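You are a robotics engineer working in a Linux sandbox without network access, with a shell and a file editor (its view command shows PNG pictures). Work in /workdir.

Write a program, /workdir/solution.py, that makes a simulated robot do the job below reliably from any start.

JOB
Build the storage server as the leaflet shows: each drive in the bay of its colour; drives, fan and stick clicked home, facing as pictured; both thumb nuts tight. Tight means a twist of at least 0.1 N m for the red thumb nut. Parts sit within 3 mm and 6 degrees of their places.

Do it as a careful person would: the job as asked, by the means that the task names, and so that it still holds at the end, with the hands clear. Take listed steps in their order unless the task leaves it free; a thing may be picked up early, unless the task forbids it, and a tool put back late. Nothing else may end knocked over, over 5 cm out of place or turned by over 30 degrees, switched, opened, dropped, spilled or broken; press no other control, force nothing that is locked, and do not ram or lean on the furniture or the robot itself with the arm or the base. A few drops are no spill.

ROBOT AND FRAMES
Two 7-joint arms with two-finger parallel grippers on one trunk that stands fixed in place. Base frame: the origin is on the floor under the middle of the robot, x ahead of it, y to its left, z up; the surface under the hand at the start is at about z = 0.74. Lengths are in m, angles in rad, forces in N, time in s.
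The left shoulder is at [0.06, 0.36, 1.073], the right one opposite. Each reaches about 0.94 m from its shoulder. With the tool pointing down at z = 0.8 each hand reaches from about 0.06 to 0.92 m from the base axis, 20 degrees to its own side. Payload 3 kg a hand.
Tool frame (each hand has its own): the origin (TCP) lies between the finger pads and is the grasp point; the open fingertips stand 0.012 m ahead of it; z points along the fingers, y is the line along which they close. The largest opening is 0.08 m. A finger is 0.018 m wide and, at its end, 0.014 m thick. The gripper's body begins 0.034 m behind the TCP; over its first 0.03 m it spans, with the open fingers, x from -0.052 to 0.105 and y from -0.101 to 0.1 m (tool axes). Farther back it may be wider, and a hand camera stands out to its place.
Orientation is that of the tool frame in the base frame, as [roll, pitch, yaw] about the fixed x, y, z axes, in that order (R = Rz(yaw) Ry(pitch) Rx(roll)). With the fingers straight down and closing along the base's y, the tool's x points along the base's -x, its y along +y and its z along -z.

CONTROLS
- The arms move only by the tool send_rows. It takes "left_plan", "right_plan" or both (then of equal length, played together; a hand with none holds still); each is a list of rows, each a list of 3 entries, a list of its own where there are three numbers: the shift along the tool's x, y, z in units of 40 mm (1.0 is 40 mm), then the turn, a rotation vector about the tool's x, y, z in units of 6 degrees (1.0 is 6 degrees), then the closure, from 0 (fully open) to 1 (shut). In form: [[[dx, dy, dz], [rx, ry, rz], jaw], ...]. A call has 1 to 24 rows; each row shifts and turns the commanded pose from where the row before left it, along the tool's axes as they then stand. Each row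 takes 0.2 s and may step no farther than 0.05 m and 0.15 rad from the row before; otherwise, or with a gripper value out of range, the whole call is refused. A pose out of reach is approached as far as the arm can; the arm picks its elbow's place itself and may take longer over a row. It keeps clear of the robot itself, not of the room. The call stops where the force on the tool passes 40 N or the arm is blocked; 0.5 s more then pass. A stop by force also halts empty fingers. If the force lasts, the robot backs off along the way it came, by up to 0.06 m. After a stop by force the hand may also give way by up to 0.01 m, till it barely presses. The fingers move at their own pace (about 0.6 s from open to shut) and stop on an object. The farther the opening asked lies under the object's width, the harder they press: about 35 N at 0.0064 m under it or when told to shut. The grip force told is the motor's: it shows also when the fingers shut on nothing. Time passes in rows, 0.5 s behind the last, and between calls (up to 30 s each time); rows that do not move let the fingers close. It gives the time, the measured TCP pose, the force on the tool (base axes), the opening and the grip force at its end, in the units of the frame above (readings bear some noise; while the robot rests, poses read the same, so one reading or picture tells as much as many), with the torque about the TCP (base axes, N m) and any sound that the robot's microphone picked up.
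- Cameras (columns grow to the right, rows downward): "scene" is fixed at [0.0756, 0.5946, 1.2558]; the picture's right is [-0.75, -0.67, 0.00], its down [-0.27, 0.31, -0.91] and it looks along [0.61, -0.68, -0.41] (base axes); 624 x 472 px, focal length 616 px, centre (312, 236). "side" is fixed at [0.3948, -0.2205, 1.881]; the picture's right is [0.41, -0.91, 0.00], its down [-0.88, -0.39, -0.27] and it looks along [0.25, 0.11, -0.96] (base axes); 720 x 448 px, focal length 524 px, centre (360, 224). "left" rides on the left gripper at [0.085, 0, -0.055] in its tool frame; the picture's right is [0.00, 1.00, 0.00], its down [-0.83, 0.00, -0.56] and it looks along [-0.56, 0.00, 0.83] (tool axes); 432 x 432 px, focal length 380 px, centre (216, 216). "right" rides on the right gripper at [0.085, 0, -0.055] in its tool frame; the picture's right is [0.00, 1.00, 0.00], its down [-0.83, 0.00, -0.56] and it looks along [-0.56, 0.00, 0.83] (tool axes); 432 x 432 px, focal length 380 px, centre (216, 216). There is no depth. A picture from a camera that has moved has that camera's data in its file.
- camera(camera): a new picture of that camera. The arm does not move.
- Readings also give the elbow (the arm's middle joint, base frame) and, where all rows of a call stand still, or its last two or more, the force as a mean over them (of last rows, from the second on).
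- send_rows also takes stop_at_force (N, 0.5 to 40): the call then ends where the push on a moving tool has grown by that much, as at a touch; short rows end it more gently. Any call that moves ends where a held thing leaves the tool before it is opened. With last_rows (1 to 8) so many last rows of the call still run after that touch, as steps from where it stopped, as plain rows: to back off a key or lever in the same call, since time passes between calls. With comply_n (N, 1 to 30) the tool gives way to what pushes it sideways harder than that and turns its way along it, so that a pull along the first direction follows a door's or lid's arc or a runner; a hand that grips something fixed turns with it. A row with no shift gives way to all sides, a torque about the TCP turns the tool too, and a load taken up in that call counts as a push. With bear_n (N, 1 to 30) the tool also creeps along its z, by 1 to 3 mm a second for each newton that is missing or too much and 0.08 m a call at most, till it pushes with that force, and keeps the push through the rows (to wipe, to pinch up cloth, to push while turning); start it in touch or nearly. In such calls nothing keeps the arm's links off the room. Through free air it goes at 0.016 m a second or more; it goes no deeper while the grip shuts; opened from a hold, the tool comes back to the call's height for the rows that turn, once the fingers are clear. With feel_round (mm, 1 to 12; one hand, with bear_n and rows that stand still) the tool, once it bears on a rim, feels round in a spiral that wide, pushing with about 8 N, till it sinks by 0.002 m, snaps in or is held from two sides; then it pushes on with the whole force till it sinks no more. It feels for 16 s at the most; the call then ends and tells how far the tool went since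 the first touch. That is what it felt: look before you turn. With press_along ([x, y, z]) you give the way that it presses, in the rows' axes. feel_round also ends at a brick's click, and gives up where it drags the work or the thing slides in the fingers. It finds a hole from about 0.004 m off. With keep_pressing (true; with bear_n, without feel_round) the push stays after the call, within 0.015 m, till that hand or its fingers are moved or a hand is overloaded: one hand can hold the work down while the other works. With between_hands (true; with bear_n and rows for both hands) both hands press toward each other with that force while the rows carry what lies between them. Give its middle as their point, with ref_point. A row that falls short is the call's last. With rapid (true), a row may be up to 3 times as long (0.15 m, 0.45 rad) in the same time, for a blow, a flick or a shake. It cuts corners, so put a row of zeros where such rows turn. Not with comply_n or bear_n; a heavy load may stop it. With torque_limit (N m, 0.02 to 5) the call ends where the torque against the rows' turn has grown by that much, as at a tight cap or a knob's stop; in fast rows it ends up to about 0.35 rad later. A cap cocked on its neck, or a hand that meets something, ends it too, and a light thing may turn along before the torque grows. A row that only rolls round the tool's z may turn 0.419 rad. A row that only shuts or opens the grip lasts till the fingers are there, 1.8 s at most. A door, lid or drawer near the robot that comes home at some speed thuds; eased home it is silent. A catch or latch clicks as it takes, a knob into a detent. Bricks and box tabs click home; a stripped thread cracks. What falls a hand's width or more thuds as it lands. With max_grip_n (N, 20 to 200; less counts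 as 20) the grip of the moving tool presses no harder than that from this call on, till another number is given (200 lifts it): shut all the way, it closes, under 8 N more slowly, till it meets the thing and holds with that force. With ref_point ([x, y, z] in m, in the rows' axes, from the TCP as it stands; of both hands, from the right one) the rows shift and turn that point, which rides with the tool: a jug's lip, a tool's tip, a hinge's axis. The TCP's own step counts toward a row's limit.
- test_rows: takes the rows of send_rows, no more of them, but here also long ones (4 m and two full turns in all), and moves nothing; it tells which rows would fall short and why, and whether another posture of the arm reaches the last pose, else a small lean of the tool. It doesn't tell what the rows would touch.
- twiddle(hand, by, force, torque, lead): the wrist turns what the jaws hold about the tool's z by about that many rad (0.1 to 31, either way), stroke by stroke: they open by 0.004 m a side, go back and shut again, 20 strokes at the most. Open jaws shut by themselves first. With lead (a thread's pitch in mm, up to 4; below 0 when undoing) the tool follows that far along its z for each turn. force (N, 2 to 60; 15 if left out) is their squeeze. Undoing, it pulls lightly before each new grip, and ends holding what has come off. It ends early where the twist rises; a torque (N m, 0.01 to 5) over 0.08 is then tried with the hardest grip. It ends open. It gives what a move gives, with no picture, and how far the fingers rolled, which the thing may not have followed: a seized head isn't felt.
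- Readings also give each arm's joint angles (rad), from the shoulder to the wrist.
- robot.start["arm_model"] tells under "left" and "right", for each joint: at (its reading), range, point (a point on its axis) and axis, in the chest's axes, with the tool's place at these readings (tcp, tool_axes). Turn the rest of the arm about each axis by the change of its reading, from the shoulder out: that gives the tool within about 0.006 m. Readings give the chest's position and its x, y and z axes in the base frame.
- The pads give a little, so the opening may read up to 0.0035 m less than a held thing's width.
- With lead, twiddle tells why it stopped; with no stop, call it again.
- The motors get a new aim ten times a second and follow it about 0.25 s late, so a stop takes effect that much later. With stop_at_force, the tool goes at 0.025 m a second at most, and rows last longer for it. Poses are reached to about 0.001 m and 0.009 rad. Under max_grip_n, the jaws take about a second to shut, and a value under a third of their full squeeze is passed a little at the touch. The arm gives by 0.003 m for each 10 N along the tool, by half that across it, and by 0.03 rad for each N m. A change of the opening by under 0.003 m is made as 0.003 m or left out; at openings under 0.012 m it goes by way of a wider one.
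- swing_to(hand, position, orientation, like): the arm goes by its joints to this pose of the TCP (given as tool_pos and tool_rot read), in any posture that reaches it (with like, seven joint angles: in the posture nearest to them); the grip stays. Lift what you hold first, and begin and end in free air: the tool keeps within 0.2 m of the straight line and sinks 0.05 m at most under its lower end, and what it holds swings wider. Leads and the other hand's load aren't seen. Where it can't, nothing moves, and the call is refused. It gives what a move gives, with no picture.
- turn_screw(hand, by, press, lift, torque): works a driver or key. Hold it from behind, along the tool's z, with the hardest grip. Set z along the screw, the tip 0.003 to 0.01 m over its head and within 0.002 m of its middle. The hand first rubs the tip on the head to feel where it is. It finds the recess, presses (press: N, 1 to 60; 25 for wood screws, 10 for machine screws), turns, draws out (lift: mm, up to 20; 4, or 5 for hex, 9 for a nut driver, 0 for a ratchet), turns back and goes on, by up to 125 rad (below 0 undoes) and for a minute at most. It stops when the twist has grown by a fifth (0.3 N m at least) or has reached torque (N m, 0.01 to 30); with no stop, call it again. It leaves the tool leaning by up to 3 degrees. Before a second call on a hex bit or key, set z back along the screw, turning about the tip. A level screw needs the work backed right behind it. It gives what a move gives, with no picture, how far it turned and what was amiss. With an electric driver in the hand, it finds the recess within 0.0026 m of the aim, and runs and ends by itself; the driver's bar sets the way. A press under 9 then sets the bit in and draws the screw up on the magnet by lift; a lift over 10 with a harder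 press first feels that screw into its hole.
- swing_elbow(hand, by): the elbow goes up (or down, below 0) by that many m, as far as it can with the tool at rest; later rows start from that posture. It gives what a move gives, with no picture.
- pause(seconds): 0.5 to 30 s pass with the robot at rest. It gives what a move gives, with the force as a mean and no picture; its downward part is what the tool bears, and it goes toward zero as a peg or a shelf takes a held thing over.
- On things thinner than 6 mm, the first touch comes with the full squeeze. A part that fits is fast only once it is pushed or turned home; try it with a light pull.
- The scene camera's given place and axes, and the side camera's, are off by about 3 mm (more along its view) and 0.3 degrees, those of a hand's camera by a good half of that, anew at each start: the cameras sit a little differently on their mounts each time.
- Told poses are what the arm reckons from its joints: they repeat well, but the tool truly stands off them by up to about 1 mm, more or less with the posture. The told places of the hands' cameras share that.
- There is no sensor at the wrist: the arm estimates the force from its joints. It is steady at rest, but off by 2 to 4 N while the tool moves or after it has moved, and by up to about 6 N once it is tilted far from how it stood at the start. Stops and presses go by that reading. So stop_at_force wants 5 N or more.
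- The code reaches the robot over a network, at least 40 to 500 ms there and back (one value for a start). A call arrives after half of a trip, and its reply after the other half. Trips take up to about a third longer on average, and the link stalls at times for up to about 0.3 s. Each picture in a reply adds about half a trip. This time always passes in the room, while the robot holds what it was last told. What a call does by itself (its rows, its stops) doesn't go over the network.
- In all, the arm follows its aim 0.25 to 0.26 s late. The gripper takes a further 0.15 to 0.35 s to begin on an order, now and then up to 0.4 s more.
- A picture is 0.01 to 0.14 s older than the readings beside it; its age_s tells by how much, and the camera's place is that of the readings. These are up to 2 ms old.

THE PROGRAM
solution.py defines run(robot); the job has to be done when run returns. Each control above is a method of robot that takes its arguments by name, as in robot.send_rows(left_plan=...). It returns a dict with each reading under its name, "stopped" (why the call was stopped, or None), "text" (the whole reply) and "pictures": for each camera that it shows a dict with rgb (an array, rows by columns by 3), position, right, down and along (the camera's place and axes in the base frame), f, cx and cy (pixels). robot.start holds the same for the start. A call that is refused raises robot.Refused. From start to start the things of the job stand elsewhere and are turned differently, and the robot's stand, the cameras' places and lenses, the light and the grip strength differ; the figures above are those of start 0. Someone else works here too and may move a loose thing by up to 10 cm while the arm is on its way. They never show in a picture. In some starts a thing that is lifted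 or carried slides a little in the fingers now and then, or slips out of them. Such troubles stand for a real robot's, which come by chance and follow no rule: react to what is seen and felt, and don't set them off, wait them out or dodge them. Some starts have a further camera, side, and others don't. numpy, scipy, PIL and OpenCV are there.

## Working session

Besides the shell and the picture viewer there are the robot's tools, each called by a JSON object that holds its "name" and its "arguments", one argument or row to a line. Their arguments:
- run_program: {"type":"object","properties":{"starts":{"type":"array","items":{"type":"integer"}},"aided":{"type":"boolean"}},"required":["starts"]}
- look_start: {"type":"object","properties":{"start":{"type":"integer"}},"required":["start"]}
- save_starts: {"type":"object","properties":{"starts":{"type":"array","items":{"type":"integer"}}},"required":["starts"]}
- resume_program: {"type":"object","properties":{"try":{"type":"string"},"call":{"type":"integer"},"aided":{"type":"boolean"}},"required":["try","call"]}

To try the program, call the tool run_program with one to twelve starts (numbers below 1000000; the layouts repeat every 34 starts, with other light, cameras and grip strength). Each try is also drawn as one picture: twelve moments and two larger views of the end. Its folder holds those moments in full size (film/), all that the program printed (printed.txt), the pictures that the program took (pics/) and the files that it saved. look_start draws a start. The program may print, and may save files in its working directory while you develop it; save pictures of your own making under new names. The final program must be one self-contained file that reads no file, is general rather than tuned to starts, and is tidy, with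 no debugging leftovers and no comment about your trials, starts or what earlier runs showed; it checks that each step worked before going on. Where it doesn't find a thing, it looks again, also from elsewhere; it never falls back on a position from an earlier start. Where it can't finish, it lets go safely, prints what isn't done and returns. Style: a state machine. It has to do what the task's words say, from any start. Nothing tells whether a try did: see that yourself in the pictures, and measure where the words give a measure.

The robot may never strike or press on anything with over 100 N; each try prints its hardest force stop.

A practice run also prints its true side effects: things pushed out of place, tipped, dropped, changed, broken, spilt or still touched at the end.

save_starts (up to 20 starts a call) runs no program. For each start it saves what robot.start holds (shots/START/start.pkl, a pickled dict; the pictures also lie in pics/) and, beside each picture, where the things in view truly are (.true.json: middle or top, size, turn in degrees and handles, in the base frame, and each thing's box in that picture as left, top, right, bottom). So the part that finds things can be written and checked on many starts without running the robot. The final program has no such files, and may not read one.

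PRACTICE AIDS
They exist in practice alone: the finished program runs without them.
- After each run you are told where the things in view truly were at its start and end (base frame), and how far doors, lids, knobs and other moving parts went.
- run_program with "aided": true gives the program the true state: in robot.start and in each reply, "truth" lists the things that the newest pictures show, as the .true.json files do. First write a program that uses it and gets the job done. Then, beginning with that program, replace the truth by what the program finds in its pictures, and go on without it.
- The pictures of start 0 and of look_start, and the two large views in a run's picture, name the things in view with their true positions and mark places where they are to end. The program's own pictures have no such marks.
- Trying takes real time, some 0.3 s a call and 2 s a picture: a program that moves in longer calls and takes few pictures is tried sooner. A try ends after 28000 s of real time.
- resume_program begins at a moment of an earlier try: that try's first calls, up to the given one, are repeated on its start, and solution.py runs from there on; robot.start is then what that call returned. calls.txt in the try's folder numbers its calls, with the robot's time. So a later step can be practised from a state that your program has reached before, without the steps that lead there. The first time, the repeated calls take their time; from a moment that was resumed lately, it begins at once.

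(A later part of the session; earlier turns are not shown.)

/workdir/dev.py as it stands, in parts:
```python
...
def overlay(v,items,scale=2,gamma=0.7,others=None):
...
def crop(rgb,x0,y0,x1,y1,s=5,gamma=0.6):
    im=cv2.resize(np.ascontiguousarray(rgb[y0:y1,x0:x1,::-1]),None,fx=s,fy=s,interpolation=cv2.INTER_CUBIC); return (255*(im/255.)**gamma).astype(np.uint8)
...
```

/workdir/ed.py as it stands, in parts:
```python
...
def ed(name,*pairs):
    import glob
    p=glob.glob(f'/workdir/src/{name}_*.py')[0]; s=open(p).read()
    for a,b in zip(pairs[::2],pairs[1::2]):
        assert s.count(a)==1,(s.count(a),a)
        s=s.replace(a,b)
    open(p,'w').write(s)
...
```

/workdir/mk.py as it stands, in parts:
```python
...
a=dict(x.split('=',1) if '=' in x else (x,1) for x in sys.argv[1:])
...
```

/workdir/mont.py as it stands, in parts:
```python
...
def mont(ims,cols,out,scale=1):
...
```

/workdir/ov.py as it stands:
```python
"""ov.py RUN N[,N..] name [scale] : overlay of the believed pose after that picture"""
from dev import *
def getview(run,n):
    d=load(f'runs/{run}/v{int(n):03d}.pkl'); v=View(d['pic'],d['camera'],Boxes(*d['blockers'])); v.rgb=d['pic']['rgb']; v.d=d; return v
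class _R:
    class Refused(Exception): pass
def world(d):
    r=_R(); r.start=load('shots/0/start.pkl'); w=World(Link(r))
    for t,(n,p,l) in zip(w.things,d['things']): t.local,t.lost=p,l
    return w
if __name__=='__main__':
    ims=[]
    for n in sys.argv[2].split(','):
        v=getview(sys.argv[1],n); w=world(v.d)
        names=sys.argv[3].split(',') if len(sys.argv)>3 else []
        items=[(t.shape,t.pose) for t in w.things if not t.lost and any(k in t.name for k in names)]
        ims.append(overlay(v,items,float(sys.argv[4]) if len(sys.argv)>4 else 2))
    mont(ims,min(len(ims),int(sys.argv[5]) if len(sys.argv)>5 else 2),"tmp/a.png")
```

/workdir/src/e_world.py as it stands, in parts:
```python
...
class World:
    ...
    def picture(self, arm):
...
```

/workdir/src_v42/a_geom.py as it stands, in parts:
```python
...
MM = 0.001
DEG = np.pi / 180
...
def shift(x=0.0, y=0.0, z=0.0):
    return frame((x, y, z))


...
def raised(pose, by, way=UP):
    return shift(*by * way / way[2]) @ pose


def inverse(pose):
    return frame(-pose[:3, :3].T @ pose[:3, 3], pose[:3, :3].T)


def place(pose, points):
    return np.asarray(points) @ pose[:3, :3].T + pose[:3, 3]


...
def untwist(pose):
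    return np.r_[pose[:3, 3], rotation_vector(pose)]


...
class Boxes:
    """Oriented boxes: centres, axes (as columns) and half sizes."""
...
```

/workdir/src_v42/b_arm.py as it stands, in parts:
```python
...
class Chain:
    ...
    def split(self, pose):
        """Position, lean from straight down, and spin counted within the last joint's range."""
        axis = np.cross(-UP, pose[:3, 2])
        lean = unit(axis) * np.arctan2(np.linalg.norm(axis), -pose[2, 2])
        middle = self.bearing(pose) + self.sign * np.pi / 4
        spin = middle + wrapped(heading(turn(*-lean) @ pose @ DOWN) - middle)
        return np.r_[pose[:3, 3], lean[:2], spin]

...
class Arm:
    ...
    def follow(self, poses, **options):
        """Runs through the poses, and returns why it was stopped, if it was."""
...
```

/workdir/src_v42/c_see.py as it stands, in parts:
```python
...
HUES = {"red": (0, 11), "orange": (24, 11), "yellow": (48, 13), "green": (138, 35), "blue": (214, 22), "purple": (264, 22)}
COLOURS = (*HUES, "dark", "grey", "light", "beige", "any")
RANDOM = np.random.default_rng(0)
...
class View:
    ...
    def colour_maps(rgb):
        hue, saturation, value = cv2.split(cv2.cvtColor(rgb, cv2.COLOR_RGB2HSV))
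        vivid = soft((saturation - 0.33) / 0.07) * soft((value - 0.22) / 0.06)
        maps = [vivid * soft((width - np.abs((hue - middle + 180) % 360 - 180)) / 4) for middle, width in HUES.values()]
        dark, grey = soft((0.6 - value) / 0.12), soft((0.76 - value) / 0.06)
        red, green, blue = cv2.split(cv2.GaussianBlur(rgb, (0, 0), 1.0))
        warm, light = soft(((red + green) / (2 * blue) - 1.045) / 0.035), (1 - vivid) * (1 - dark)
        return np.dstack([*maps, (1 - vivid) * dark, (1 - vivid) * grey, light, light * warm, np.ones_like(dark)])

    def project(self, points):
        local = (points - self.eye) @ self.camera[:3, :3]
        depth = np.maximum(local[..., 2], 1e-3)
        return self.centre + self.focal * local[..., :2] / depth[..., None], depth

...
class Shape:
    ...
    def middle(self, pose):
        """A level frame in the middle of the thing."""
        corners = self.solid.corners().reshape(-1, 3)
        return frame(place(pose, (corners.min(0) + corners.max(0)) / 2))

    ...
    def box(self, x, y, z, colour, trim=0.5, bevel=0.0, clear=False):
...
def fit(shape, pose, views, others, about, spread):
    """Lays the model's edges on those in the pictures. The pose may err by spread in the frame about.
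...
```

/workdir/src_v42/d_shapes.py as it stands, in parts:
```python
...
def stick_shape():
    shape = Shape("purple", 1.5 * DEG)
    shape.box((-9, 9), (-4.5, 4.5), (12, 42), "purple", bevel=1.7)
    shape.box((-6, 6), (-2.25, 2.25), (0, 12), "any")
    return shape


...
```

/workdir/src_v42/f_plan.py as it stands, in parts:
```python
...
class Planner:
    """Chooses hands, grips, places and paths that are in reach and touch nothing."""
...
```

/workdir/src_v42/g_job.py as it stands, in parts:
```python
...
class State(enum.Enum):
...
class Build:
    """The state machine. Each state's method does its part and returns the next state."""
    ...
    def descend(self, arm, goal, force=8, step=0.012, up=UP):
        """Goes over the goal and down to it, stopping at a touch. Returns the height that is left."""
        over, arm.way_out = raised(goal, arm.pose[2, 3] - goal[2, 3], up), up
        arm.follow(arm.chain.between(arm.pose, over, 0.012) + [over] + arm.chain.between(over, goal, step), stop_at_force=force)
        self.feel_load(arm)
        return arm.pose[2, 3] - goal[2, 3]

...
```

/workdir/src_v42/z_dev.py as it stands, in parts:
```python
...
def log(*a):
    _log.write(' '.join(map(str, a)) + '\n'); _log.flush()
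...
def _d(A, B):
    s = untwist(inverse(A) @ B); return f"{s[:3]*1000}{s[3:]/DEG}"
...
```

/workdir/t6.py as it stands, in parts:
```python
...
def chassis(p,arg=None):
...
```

View /workdir/tmp/a.png

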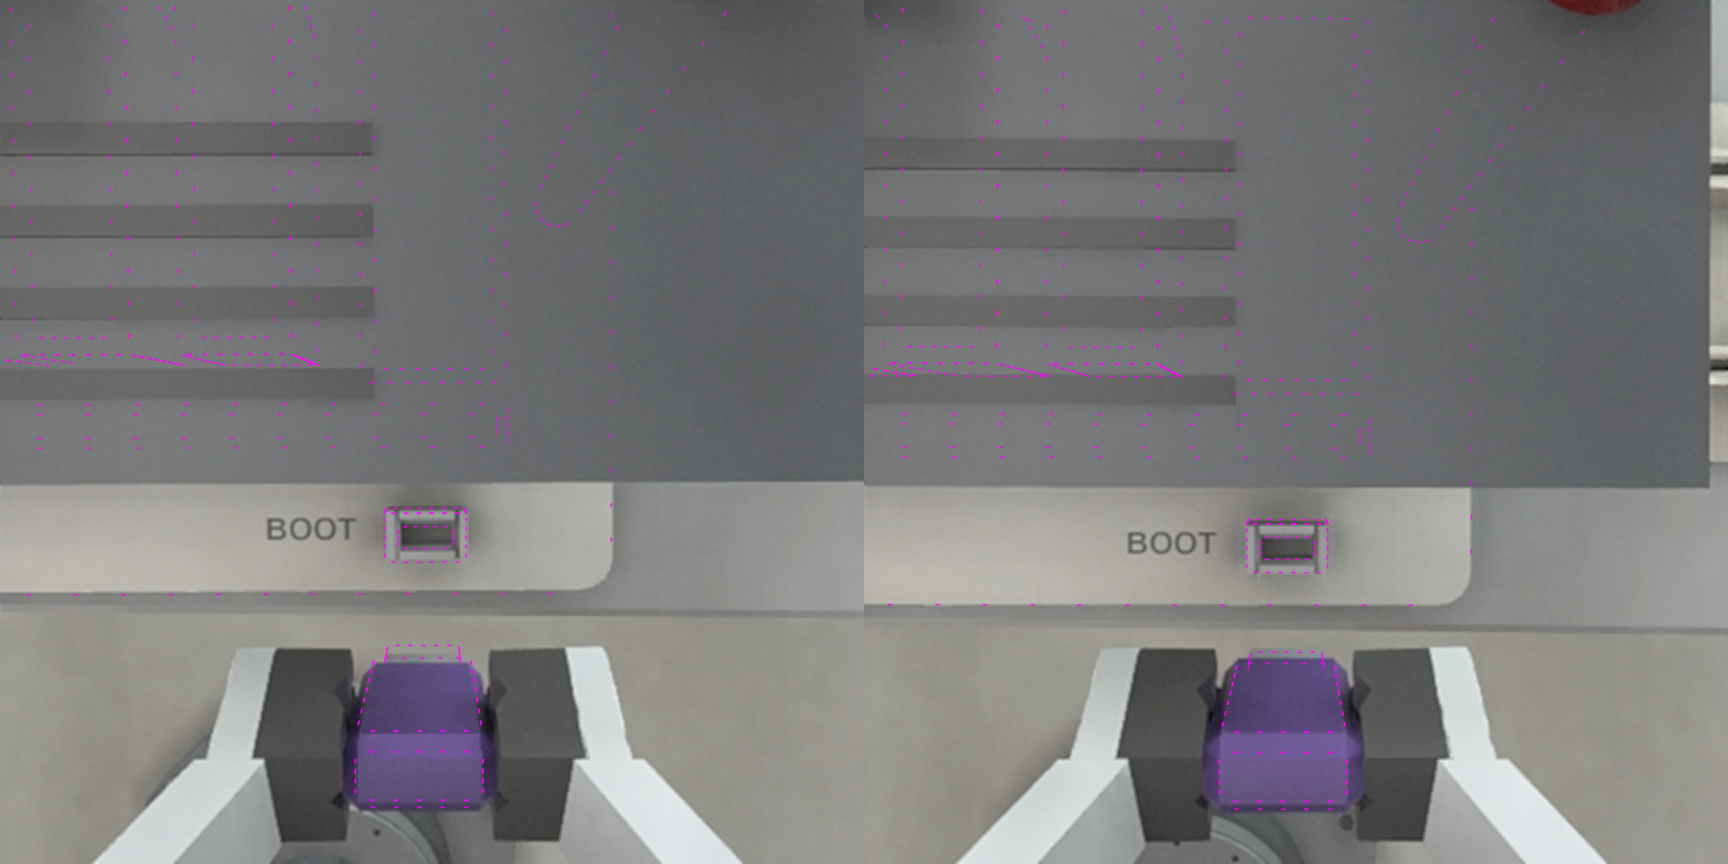

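```bash
cd /workdir; cat > tmp/f3.py <<'E'
from ov import *
ims=[]
for run,n in (('048_start1114',339),('048_start1114',345),('048_start1116',490),('048_start1112',340),('048_start1108',333),('048_start1118',341)):
    v=getview(run,n); w=world(v.d); t=w.stick; tool=v.d['tool']
    res=[fit(t.shape,t.pose,[v],Boxes(),tool,[x,0.3*MM,z,0.3*DEG,sw,0.4*DEG]) for x,z,sw in ((1.2*MM,0.1*MM,1.4*DEG),(6*MM,6*MM,8*DEG))]
    print(run,n,[(untwist(inverse(t.pose)@p)*np.repeat([1000,1/DEG],3),round(s,2)) for p,s in res])
    p=res[0][0]
    px,d=v.project(t.shape.middle(p)[:3,3]); r=int(0.021*380/d); x,y=np.clip(px+[0,12],r,432-r).astype(int); s=500/(2*r)
    im=overlay(v,[(t.shape,p)],s,0.6)
    ims.append(cv2.resize(im[int((y-r)*s):int((y+r)*s),int((x-r)*s):int((x+r)*s)],(500,500)))
mont(ims,3,'tmp/a.png')
E
PYTHONPATH=$PYTHONPATH:. python tmp/f3.py
```

```text
048_start1114 339 [(array([-0.18, -1.42, -0.52, -1.16,  0.3 , -0.06]), 0.57), (array([-0.14, -3.36, -1.06, -3.46,  0.21, -0.07]), 0.55)]
048_start1114 345 [(array([ 0.14,  0.86,  0.54,  0.25, -0.24, -0.08]), 0.55), (array([ 0.21,  3.62,  0.94,  3.98, -0.34, -0.02]), 0.58)]
048_start1116 490 [(array([-0.06, -2.66, -0.79, -2.45,  0.03,  0.01]), 0.57), (array([ 0.02, -0.76, -2.57,  0.98, -0.11,  0.06]), 0.6)]
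048_start1112 340 [(array([ 0.12, -0.26,  0.11, -1.39, -0.11,  0.01]), 0.6), (array([-0.02, -2.32, -1.7 , -3.14,  0.08,  0.04]), 0.63)]
048_start1108 333 [(array([-0.21, -0.89, -0.04, -1.48,  0.27, -0.  ]), 0.53), (array([-0.1 , -2.87, -0.27, -4.02,  0.11, -0.03]), 0.52)]
048_start1118 341 [(array([-0.05, -3.84, -0.67, -4.54,  0.04, -0.13]), 0.49), (array([ 0.03, -5.01, -0.89, -6.02, -0.06, -0.07]), 0.52)]
```

View /workdir/tmp/a.png

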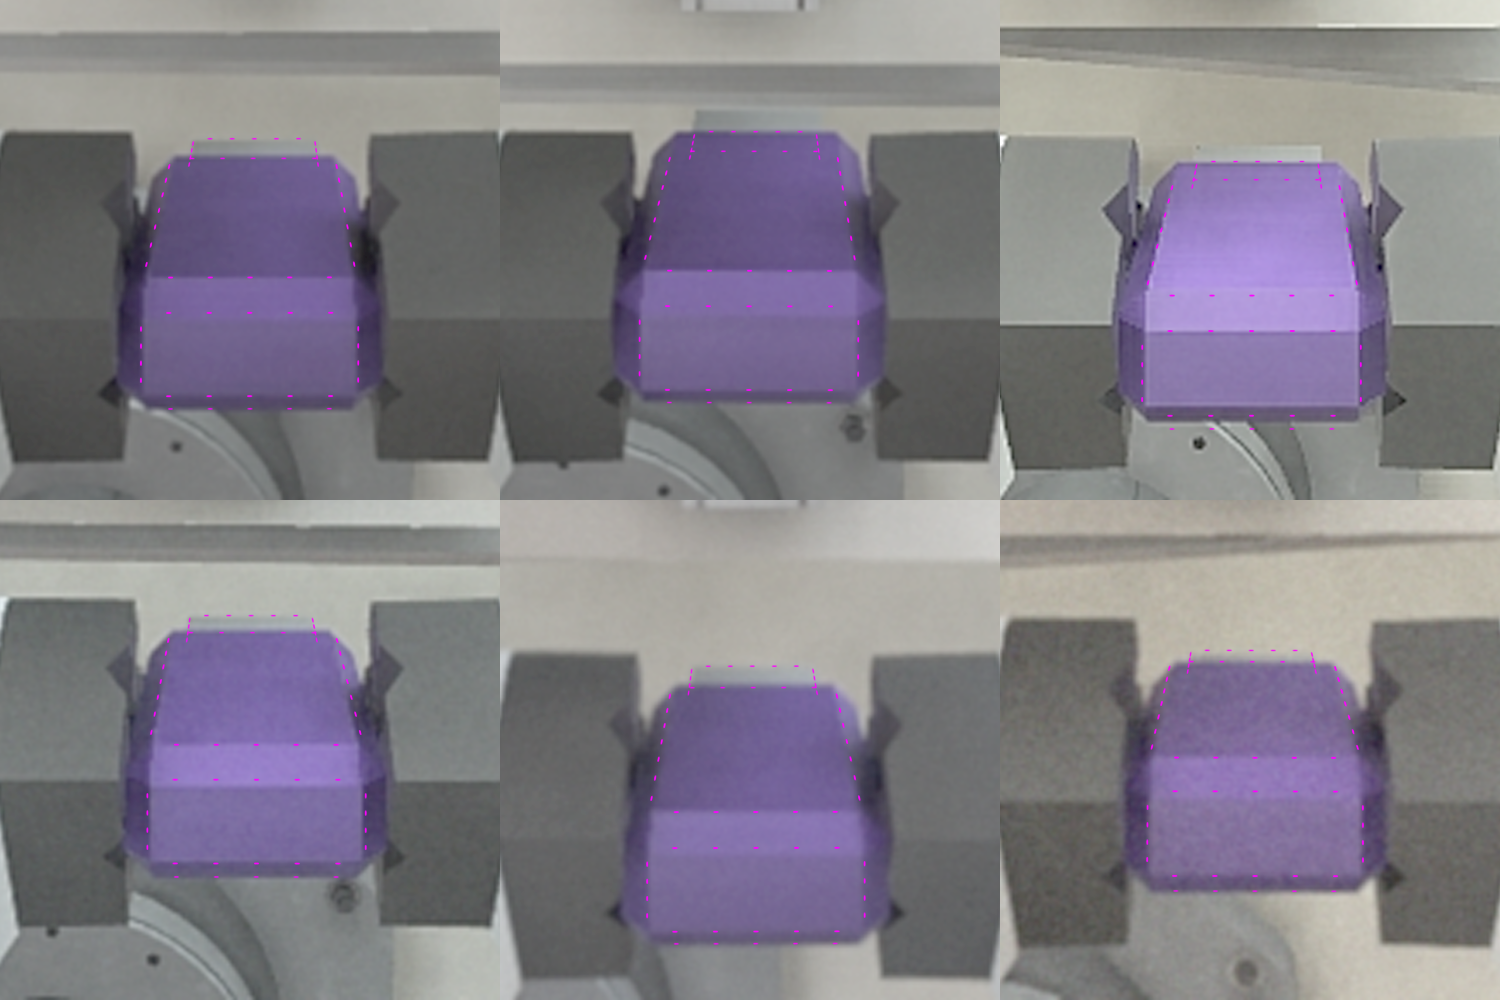

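```bash
cd /workdir; cat > tmp/fr.py <<'E'
import glob,re,collections
tot=collections.Counter()
for f in sorted(glob.glob('runs/04[0-9]*/log.txt')+glob.glob('runs/05*/log.txt')+glob.glob('runs/03[3-9]*/log.txt')):
    L=open(f).read().split('\n')
    for i,l in enumerate(L):
        if l.startswith('INSERT'):
            name=l.split()[-1]; tot[name]+=1
            if 'feel_round' in L[i+2]:
                z=[re.search(r'p\[(.*?)\]',L[i+k])[1].split()[2] for k in (1,2)]
                nxt=next(x for x in L[i+3:] if not x.startswith(' '))
                fr=re.search(r'first touch: (\[.*?\])',L[i+2])
                print(name,f[5:18],z,fr and fr[1],nxt[:50], 'click' if 'lick' in ' '.join(L[i:i+4]) else '')
print(tot)
E
python tmp/fr.py | sort; sed -n '/^class Arm/,$p' src/b_arm.py
```

```text
Counter({'drive': 297, 'panel': 129, 'nut': 92, 'fan': 83, 'lid': 64, 'filter': 63, 'stick': 43})
drive 035_start108/ ['138.1', '118.1'] [-0.0023, 0.0003, 0.0005] CHECK green drive 
drive 035_start108/ ['145.7', '116.9'] [0.0004, 0.0005, -0.0287] CHECK red drive 
drive 035_start93/l ['136.3', '116.8'] [-0.002, -0.0001, -0.0002] PRESS blue drive 
drive 035_start93/l ['146.', '117.2'] [0.0002, 0.0006, -0.0288] CHECK green drive 
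drive 037_start1021 ['145.3', '116.9'] [0.0003, 0.0004, -0.0206] CHECK red drive 
drive 037_start1022 ['136.7', '116.7'] [-0.0013, 0.0022, -0.0005] PRESS blue drive 
drive 037_start1022 ['145.8', '118.'] [-0.0009, -0.0003, -0.0206] CHECK green drive 
drive 037_start1026 ['145.', '117.6'] [-0.0033, -0.0001, 0.0002] CHECK blue drive 
drive 037_start1028 ['138.1', '117.5'] [-0.0003, 0.001, -0.0205] CHECK yellow drive 
drive 037_start1028 ['139.1', '118.4'] [0.0004, 0.0006, -0.0205] CHECK red drive 
drive 037_start1028 ['145.8', '117.6'] [-0.0012, 0.0003, -0.0206] CHECK blue drive 
drive 037_start1045 ['137.4', '117.6'] [-0.002, 0.0, 0.0002] CHECK red drive 
drive 037_start1047 ['136.', '116.3'] [-0.003, -0.0024, -0.0002] CHECK yellow drive 
drive 037_start1048 ['145.1', '116.9'] [-0.0057, 0.0008, -0.0005] CHECK blue drive 
drive 037_start1048 ['146.1', '117.4'] [-0.0002, 0.0004, -0.0286] CHECK red drive 
drive 038_start1066 ['137.7', '118.2'] [-0.0021, -0.0004, 0.0002] CHECK green drive 
drive 038_start1070 ['137.2', '118.6'] [-0.0016, 0.0004, 0.0003] PRESS green drive 
drive 038_start1071 ['135.6', '115.'] [-0.0024, 0.0036, -0.0011] CHECK red drive 
drive 038_start1072 ['137.5', '117.1'] [-0.0023, 0.0047, -0.0006] CHECK blue drive 
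drive 039_start1074 ['138.7', '118.3'] [0.0007, -0.0001, -0.0203] PRESS red drive 
drive 039_start1075 ['136.9', '117.6'] [-0.0032, -0.0012, 0.0001] PRESS blue drive 
drive 039_start1075 ['146.9', '117.8'] [-0.0018, 0.0017, -0.0002] CHECK red drive 
drive 039_start1076 ['136.7', '117.3'] [-0.0021, 0.0004, 0.0001] CHECK green drive 
drive 039_start1076 ['146.5', '116.7'] [-0.0044, -0.0013, -0.0006] CHECK blue drive 
drive 039_start1077 ['138.3', '117.8'] [-0.0036, 0.001, -0.0001] CHECK blue drive 
drive 039_start1079 ['136.5', '117.'] [-0.0016, 0.0027, 0.0] CHECK red drive 
drive 039_start1079 ['147.', '117.9'] [-0.0004, 0.0008, -0.0292] CHECK yellow drive 
drive 039_start1080 ['137.2', '116.9'] [-0.006, -0.0002, -0.0005] CHECK blue drive 
drive 039_start1080 ['137.6', '118.1'] [-0.001, -0.0015, -0.0002] CHECK yellow drive 
drive 039_start1082 ['137.2', '116.8'] [-0.0009, -0.0002, 0.0001] CHECK red drive 
drive 039_start1082 ['137.7', '117.8'] [-0.0021, -0.0001, 0.0003] CHECK green drive 
drive 039_start1085 ['145.', '117.4'] [-0.0017, 0.0, 0.0003] PRESS yellow drive 
drive 040_start1086 ['145.3', '117.3'] [0.0005, 0.0006, 0.0] CHECK green drive 
drive 040_start1087 ['145.8', '117.1'] [-0.0001, -0.0023, 0.0] CHECK red drive 
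drive 040_start1089 ['136.5', '116.5'] [-0.0035, -0.0015, -0.0006] CHECK red drive 
drive 040_start1090 ['142.7', '121.8'] [-0.0034, 0.0008, -0.001] CHECK blue drive 
drive 040_start1091 ['137.9', '117.3'] [-0.0044, -0.0008, 0.0001] CHECK red drive 
drive 040_start1092 ['137.4', '116.'] [-0.0037, 0.003, -0.0012] CHECK blue drive 
drive 040_start1093 ['136.7', '116.8'] [0.0005, 0.0012, -0.0004] PRESS yellow drive 
drive 040_start1094 ['137.6', '116.6'] [-0.0075, 0.0007, -0.0003] PRESS blue drive 
drive 040_start1096 ['137.7', '117.3'] [-0.002, -0.0005, 0.0003] CHECK green drive 
drive 040_start1096 ['146.2', '117.8'] [-0.0005, -0.0003, -0.0286] CHECK blue drive 
drive 046_start1100 ['136.5', '115.9'] [0.0003, 0.002, -0.0002] CHECK red drive 
drive 046_start1100 ['146.', '117.4'] [0.0004, 0.0008, -0.0288] CHECK blue drive 
drive 046_start1102 ['138.1', '117.1'] [-0.0031, 0.0023, -0.0001] CHECK green drive 
drive 046_start1104 ['146.2', '118.4'] [-0.0004, 0.0004, -0.0205] CHECK red drive 
drive 046_start1105 ['138.1', '117.8'] [-0.0018, -0.0018, 0.0004] CHECK red drive 
drive 046_start1106 ['136.1', '117.2'] [-0.0021, -0.0001, 0.0002] PRESS green drive 
drive 046_start1109 ['137.8', '116.9'] [-0.0008, -0.0006, -0.0002] CHECK yellow drive 
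drive 048_start1102 ['136.7', '116.9'] [-0.0053, 0.001, -0.0001] CHECK blue drive 
drive 048_start1102 ['145.7', '117.1'] [0.0004, 0.0, -0.0282] CHECK yellow drive 
drive 048_start1108 ['136.5', '116.5'] [-0.003, 0.0014, -0.0004] CHECK blue drive 
drive 048_start1112 ['137.6', '117.3'] [-0.0016, 0.0006, 0.0004] CHECK green drive 
drive 048_start1116 ['137.6', '117.'] [-0.0006, 0.0015, -0.0003] CHECK red drive 
drive 048_start1117 ['146.7', '117.7'] [-0.0018, 0.0016, -0.0005] CHECK green drive 
drive 048_start1118 ['138.3', '117.9'] [-0.0019, -0.0003, 0.0002] CHECK red drive 
lid 037_start1048 ['159.3', '153.'] [-0.0012, -0.0002, -0.0063] CHECK lid 
lid 039_start1078 ['158.3', '157.1'] [-0.0053, 0.0001, -0.0009] CHECK lid 
lid 039_start1078 ['159.1', '158.2'] [-0.0049, 0.0028, -0.0009] TROUBLE the lid did not reach its place 
lid 039_start1080 ['164.7', '153.6'] [-0.0002, -0.0009, -0.0089] CHECK lid 
lid 039_start1082 ['165.4', '153.9'] [-0.0015, -0.0004, 0.0] CHECK lid 
lid 039_start1085 ['165.4', '153.5'] [0.0004, -0.0026, -0.0121] CHECK lid 
lid 040_start1088 ['166.1', '154.1'] [-0.0002, -0.0023, -0.0121] CHECK lid 
lid 040_start1089 ['165.4', '154.3'] [-0.0004, -0.0013, -0.0001] CHECK lid 
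lid 040_start1090 ['166.', '154.7'] [0.0005, -0.0015, 0.0] CHECK lid 
lid 040_start1091 ['159.4', '153.3'] [-0.0022, -0.0002, -0.0062] CHECK lid 
lid 040_start1093 ['166.', '154.'] [-0.0002, -0.0028, -0.012] CHECK lid 
lid 040_start1094 ['166.5', '154.3'] [0.0014, -0.0022, -0.0121] CHECK lid 
lid 040_start1094 ['166.7', '160.6'] [-0.0002, -0.0015, -0.006] TROUBLE the lid did not reach its place 
lid 040_start1095 ['166.3', '154.2'] [-0.0004, -0.0025, -0.012] CHECK lid 
lid 040_start1096 ['160.', '153.8'] [0.0011, -0.0008, -0.006] CHECK lid 
nut 035_start88/l ['157.6', '154.2'] [-0.0001, 0.0012, -0.0034] SCREW thumb nut 
nut 035_start90/l ['157.7', '153.3'] [0.0001, 0.0006, -0.0042] SCREW thumb nut 
nut 037_start1047 ['157.3', '153.8'] [0.0003, 0.0011, -0.0033] SCREW thumb nut 
nut 039_start1075 ['156.6', '153.6'] [-0.0007, 0.0, 0.0001] SCREW thumb nut 
nut 039_start1076 ['157.5', '154.7'] [-0.0005, -0.0002, -0.0027] SCREW thumb nut 
nut 039_start1077 ['157.3', '153.7'] [-0.0031, -0.0006, -0.0035] SCREW thumb nut 
nut 039_start1079 ['156.7', '153.'] [-0.0002, 0.0047, -0.0039] SCREW thumb nut 
nut 039_start1080 ['156.7', '153.5'] [-0.0019, -0.0015, -0.0034] TROUBLE the thumb nut did not reach its place 
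nut 039_start1082 ['156.4', '153.4'] [-0.0003, -0.0003, -0.0026] SCREW thumb nut 
nut 039_start1082 ['157.', '154.4'] [0.0, -0.0001, -0.0001] SCREW thumb nut 
nut 039_start1085 ['156.9', '153.4'] [-0.0024, 0.0045, -0.0037] SCREW thumb nut 
nut 046_start1101 ['157.4', '153.9'] [-0.0016, 0.0023, -0.0037] SCREW thumb nut 
nut 046_start1107 ['157.3', '153.9'] [0.0001, 0.0, -0.0001] SCREW thumb nut 
nut 046_start1108 ['156.9', '153.2'] [-0.0016, 0.0022, -0.0036] SCREW thumb nut 
nut 046_start1109 ['157.', '153.2'] [-0.0024, 0.0034, -0.004] SCREW thumb nut 
nut 048_start1116 ['160.2', '156.5'] [0.0006, -0.0004, -0.0002] SCREW thumb nut 
stick 037_start1022 ['69.1', '66.1'] [-0.0017, -0.0002, -0.0029] CHECK boot stick 
stick 037_start1041 ['69.1', '65.3'] [-0.0019, 0.0006, -0.0031] CHECK boot stick 
stick 037_start1045 ['70.5', '67.7'] [-0.0008, -0.0002, -0.0016] CHECK boot stick 
stick 037_start1047 ['69.9', '65.9'] [-0.0021, 0.0004, -0.0031] CHECK boot stick 
stick 038_start1065 ['68.7', '67.1'] [-0.0038, 0.0001, -0.0015] CHECK boot stick 
stick 039_start1074 ['68.9', '67.9'] [0.001, -0.0006, -0.0009] CHECK boot stick 
stick 039_start1076 ['71.8', '66.2'] [-0.006, 0.0003, -0.0042] CHECK boot stick 
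stick 039_start1077 ['72.6', '61.9'] [-0.0068, -0.0054, -0.0106] PRESS boot stick 
stick 039_start1079 ['72.7', '65.8'] [0.0005, 0.0035, -0.0068] PRESS boot stick 
stick 039_start1084 ['68.9', '68.1'] [0.0005, -0.0007, -0.001] CHECK boot stick 
stick 039_start1085 ['69.5', '68.5'] [-0.0011, 0.0005, -0.0011] TROUBLE the boot stick did not reach its place 
stick 039_start1085 ['71.9', '66.7'] [-0.0038, 0.0017, -0.0029] CHECK boot stick 
stick 041_start1093 ['70.6', '63.4'] [-0.0044, 0.0015, -0.0071] CHECK boot stick 
stick 046_start1105 ['69.1', '67.9'] [-0.0009, 0.0009, -0.0014] CHECK boot stick 
stick 046_start1109 ['70.9', '66.8'] [0.0012, -0.0002, -0.0045] PRESS boot stick 
stick 048_start1102 ['72.5', '69.7'] [0.0005, 0.0, -0.0028] CHECK boot stick 
stick 048_start1110 ['69.2', '66.9'] [-0.0013, 0.0017, -0.0025] CHECK boot stick 
stick 048_start1114 ['70.7', '60.5'] [0.005, 0.0031, -0.0099] TROUBLE the boot stick did not reach its place 
stick 048_start1114 ['71.3', '61.3'] [0.0043, 0.0024, -0.0101] TROUBLE the boot stick did not reach its place 
stick 048_start1114 ['71.3', '65.7'] [-0.0047, 0.0017, -0.0039] TROUBLE the boot stick did not reach its place 
stick 048_start1116 ['71.2', '66.3'] [-0.0053, 0.001, -0.0038] CHECK boot stick 
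class Arm:
    """One arm: its readings, its room in space and its plain moves."""

    def __init__(self, link, side):
        self.link, self.side = link, side
        start = link.readings
        chest = frame(start["chest position"], np.transpose(start["chest axes"]))
        self.chain = Chain(start["arm_model"][side], chest, side)
        self.opening = min(self.gap, FULL_OPENING)
        self.camera_offset = None
        self.exact = None
        self.width = 0.0
        self.way_out = UP

    def reading(self, name):
        return np.array(self.link.readings[f"{self.side}_{name}"], float)

    @property
    def pose(self):
        """The tool's pose: as the newest picture tells it, which is the finer measure, until the arm moves."""
        if self.exact is not None:
            return self.exact
        return frame(self.reading("tool_pos"), Rotation.from_euler("xyz", self.reading("tool_rot")).as_matrix())

    @property
    def gap(self):
        return float(self.reading("finger_gap"))

    @property
    def empty(self):
        """Whether the jaws have shut farther than the thing that they held would let them."""
        return self.gap < max(self.width - 4 * MM, 0.4 * self.width)

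    @property
    def wandered(self):
        """How far the upper arm has rolled away from the posture with the elbow up, for which paths are planned."""
        return abs(self.reading("joint angles")[2] - self.chain.solve([self.pose])[0][0, 2])

    def hand(self, opening=None):
        """Boxes round the hand, in the tool frame."""
        return Boxes.joined([PALM, finger_boxes(self.gap if opening is None else opening)])

    def body(self):
        return Boxes.joined([self.hand().at(self.pose), *self.chain.links(self.reading("joint angles")[None])])

    def send(self, steps, **options):
        """Sends steps given in the tool frame, and returns the reply."""
        closure = float(np.clip(1 - self.opening / FULL_OPENING, 0, 1))
        rows = [[(step[:3] / 0.04).tolist(), (step[3:] / (6 * DEG)).tolist(), closure] for step in map(untwist, steps)]
        self.exact = None
        return self.link.call("send_rows", **{f"{self.side}_plan": rows}, **options)

    def follow(self, poses, **options):
        """Runs through the poses, and returns why it was stopped, if it was."""
        steps = [inverse(a) @ b for a, b in zip([self.pose, *poses], poses)]
        for first in range(0, len(steps), 24):
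            stopped = self.send(steps[first:first + 24], **options)["stopped"]
            if stopped:
                return stopped
            if apart(self.pose, poses[:first + 24][-1])[0] > 0.02:
                return OUT_OF_REACH
        return None

    def creep(self, corners, force):
        """Goes slowly from corner to corner, and stops where the push grows by this force."""
        corners = [self.pose, *corners]
        return self.follow([pose for a, b in zip(corners, corners[1:]) for pose in self.chain.between(a, b, 2 * MM) + [b]], stop_at_force=force)

    def straighten(self):
        """Swings into the posture with the elbow up. The hand must be in free air."""
        position, orientation, like = self.reading("tool_pos"), self.reading("tool_rot"), self.chain.solve([self.pose])[0][0]
        self.exact = None
        self.link.call("swing_to", hand=self.side, position=position.tolist(), orientation=orientation.tolist(), like=like.tolist())

    def set_opening(self, opening, **options):
        self.opening = opening
        return self.send([np.eye(4)] * 2, **options)
```

```bash
cd /workdir; cat mk.py; cat h6.py; cat ed.py; PYTHONPATH=$PYTHONPATH:. python - <<'E'
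from ov import *
ims=[]
for run,n in (('048_start1114',339),('048_start1116',490),('048_start1112',340)):
    v=getview(run,n); w=world(v.d)
    px,d=v.project(place(w.chassis.pose,np.array([85,-79,37])*MM)); x,y=px.astype(int); r=32
    ims.append(crop(v.rgb,x-r,y-r,x+r,y+r,7,0.9)); print(d,380*0.001/d*7)
mont(ims,3,'tmp/a.png')
E
```

```text
"""mk.py [final] [stop=EXPR] [resume=DIR:N] [hook=FILE]"""
import sys,glob,pickle
a=dict(x.split('=',1) if '=' in x else (x,1) for x in sys.argv[1:])
src=''.join(open(f).read() for f in sorted(glob.glob('/workdir/src/[a-y]_*.py')))
if 'final' not in a:
    src+=open('/workdir/src/z_dev.py').read()
    src+=f"STOP = {'lambda b, s: '+a['stop'] if 'stop' in a else None}\n"
    src+=f"CAP = {a.get('cap',800)}\n"
    r=None
    if 'resume' in a:
        d,n=a['resume'].split(':'); r=pickle.load(open(f'/workdir/runs/{d}/s{int(n):03d}.pkl','rb')); r['n']=int(n)
        r=pickle.dumps(r)
    src+=f"RESUME = {r!r}\n"
    if 'hook' in a: src+=open(a['hook']).read()
compile(src,'s','exec'); open('/workdir/solution.py','w').write(src); print(len(src.split('\n')),'lines')

import zlib
ODDS = dict(drive=0.35, filter=0.8, fan=0.4, panel=0.0, lid=0.15, nut=0.5, stick=0.75)
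_rng = [None]; _due = [None]; _had = set()
_pk = Build.pick
def _pick(self):
    if _rng[0] is None: _rng[0] = np.random.default_rng(zlib.crc32(np.asarray(self.link.robot.start['left_tool_pos']).tobytes()) + 1)
    r = _pk(self); th = self.thing; _due[0] = None
    if th.carrier is not None and self.plan.final and not self.plan.first.grip.snug and id(th) not in _had:
        _had.add(id(th))
        if _rng[0].random() < ODDS[th.name.split()[-1]] and not th.fallen: _due[0] = (self.link.readings['t'] + _rng[0].uniform(1, 9), th)
    return r
Build.pick = _pick
_ins = Build.insert
def _insert(self):
    _due[0] = None; return _ins(self)
Build.insert = _insert
_ch = Build.choose
def _choose(self):
    w = self.world
    if self.effort > 55 and not any(map(w.load, w.arms)):
        bad = [t for t in w.parts if t.carrier is None and (t.lost or t.fallen) and t in w.things and id(t) not in _gone]
        for t in bad[:1]:
            log('GAVEUP', t.name, t.lost, _p(t.pose)); _gone.add(id(t)); self.effort = 0
            st = next(s for s in self.steps if t in s.things and not s.done); st.done = True
            if len(st.things) > 1:
                for s in self.steps:
                    if t in s.things: s.things = [x for x in s.things if x is not t] or s.things
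            if t.lost: t.put(shift(3, 0, 0))
    return _ch(self)
_gone = set()
Build.choose = _choose
_send = Arm.send
def _snd(self, steps, **o):
    due = _due[0]
    if due and due[1].carrier is self:
        k = max(int((due[0] - self.link.readings['t']) / 0.2), 0)
        if k < len(steps):
            _due[0] = None; op = self.opening
            if k: _send(self, steps[:k], **o)
            log('DROP', due[1].name, _p(due[1].pose))
            self.opening = min(self.width + 0.008, 0.08); _send(self, steps[k:k + 2] + [np.eye(4)] * 6)
            self.opening = op; r = dict(_send(self, [np.eye(4)] * 3)); r['stopped'] = 'it slipped'
            return r
    return _send(self, steps, **o)
Arm.send = _snd
"""tiny exact-replace helper"""
def ed(name,*pairs):
    import glob
    p=glob.glob(f'/workdir/src/{name}_*.py')[0]; s=open(p).read()
    for a,b in zip(pairs[::2],pairs[1::2]):
        assert s.count(a)==1,(s.count(a),a)
        s=s.replace(a,b)
    open(p,'w').write(s)
def cut(name,start,end,new):
    import glob
    p=glob.glob(f'/workdir/src/{name}_*.py')[0]; s=open(p).read()
    assert s.count(start)==1,(s.count(start),start)
    i=s.index(start); j=s.index(end,i+len(start)) if end else len(s)
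    open(p,'w').write(s[:i]+new+s[j:])
0.1756360486219013 15.144954699625973
0.1878462192030399 14.160519233686834
0.17725474928726334 15.006650093697289
```

View /workdir/tmp/a.png

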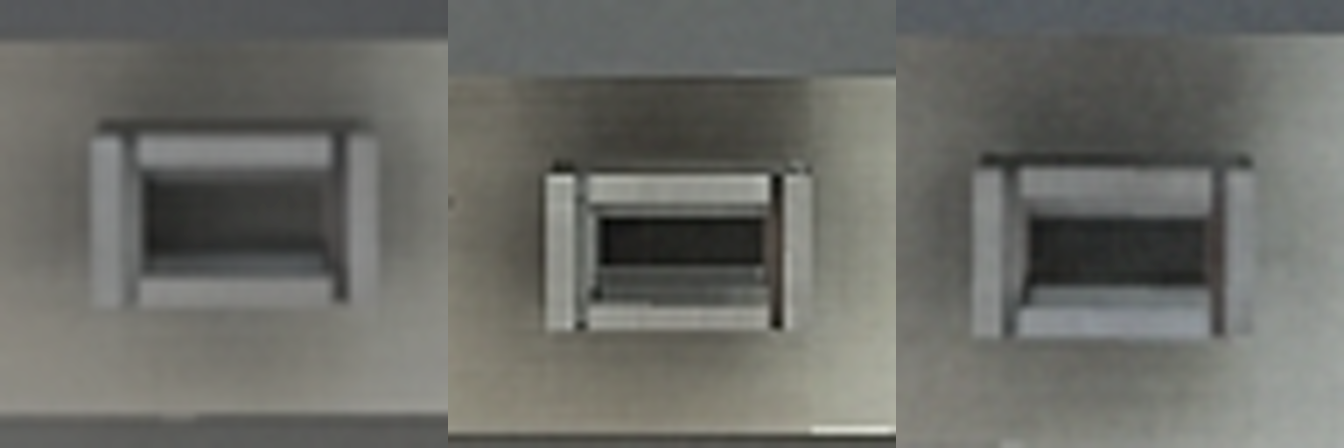

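```bash
cd /workdir; python - <<'E'
from ed import *
ed('c','"dark", "grey", "light", "beige", "any")','"dull", "dark", "grey", "light", "beige", "any")',
 'np.dstack([*maps, (1 - vivid) * dark,','np.dstack([*maps, 1 - vivid, (1 - vivid) * dark,')
ed('d','''    shape.box((-9, 9), (-4.5, 4.5), (12, 42), "purple", bevel=1.7)
    shape.box((-6, 6), (-2.25, 2.25), (0, 12), "any")
''','''    shape.box((-6, 6), (-2.25, 2.25), (0, 12), "dull")
    shape.spots = shape.spots[:0]
    shape.box((-9, 9), (-4.5, 4.5), (12, 42), "purple", bevel=1.7)
''')
E
grep -n "solid.half\[0\]\|part(0)" src/*.py; PYTHONPATH=$PYTHONPATH:. python tmp/f3.py
```

```text
src/e_world.py:272:        plates = [base.solid.part(0) for base in bases if thing not in (*self.fixtures, self.chassis)]
src/g_job.py:202:        half = thing.shape.solid.half[0] * [1, 1, 0]
048_start1114 339 [(array([-0.18, -1.42, -0.52, -1.16,  0.3 , -0.06]), 0.57), (array([-0.16, -1.53, -0.89, -1.07,  0.27, -0.05]), 0.58)]
048_start1114 345 [(array([ 0.14,  0.9 ,  0.54,  0.31, -0.24, -0.07]), 0.51), (array([ 0.21,  3.62,  0.94,  3.98, -0.34, -0.02]), 0.58)]
048_start1116 490 [(array([ 0.05, -0.93, -0.75, -0.28, -0.12,  0.07]), 0.56), (array([ 0.02, -0.76, -2.57,  0.98, -0.11,  0.06]), 0.6)]
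048_start1112 340 [(array([ 0.12, -0.26,  0.11, -1.39, -0.11,  0.01]), 0.6), (array([-0.  , -0.85, -1.97, -0.93,  0.06,  0.06]), 0.65)]
048_start1108 333 [(array([-0.21, -0.89, -0.04, -1.48,  0.27, -0.  ]), 0.53), (array([-0.2 , -1.  , -0.35, -1.44,  0.25, -0.02]), 0.54)]
048_start1118 341 [(array([-0.05, -3.84, -0.67, -4.54,  0.04, -0.13]), 0.49), (array([-0.05, -3.98, -1.09, -4.48,  0.06, -0.12]), 0.49)]
```

View /workdir/tmp/a.png

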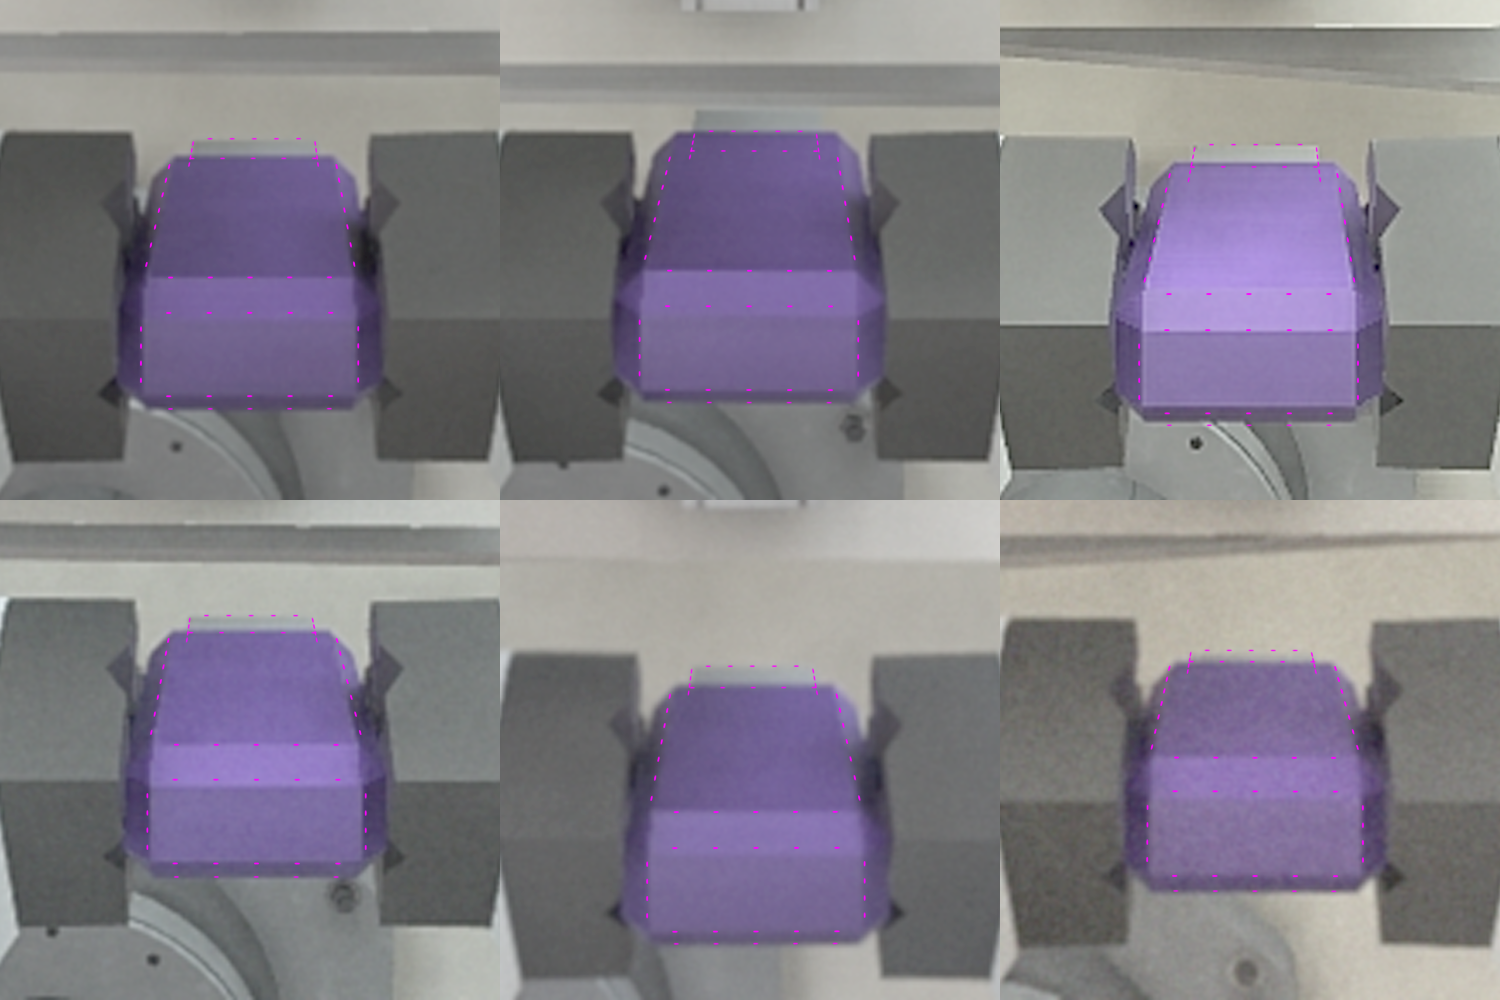

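```bash
cd /workdir; cat > h8.py <<'E'

_ls = leaflet_steps
def leaflet_steps(world): return _ls(world)[-1:]
Planner.stranded = lambda self, server: []
def _ins(self):
    arm, tool, th = self.thing.carrier, self.tool, self.thing
    for x, y in [(0, 0), (1, 0), (-1, 0), (0, 1), (0, -1), (0, 0), (1.7, 0), (-1.7, 0), (0, 1.7), (0, -1.7), (0, 0), (2.5, 0), (-2.5, 0), (0, 2.5), (0, -2.5), (0, 0)]:
        aim = shift(x * MM, y * MM) @ tool
        left = self.descend(arm, raised(aim, -3 * MM), 9, 2 * MM) - 3 * MM
        err = (arm.pose - tool)[:2, 3] / MM
        arm.follow([raised(arm.pose, 5 * MM), raised(arm.pose, 12 * MM - left)])
        extra = ''
        if (x, y) == (0, 0):
            v = self.world.picture(arm)
            p, s = fit(th.shape, th.pose, [v], Boxes(), arm.pose, [3 * MM, 0.3 * MM, 1 * MM, 0.3 * DEG, 6 * DEG, 0.4 * DEG]); extra = _d(th.pose, p)
        log('PROBE', x, y, 'left %.1f' % (left / MM), err, extra, 'CLICK' if self.link.clicked else '')
        if self.link.clicked: break
    return State.DONE
Build.insert = _ins
E
python mk.py hook=h8.py cap=200
```

```text
2435 lines
```

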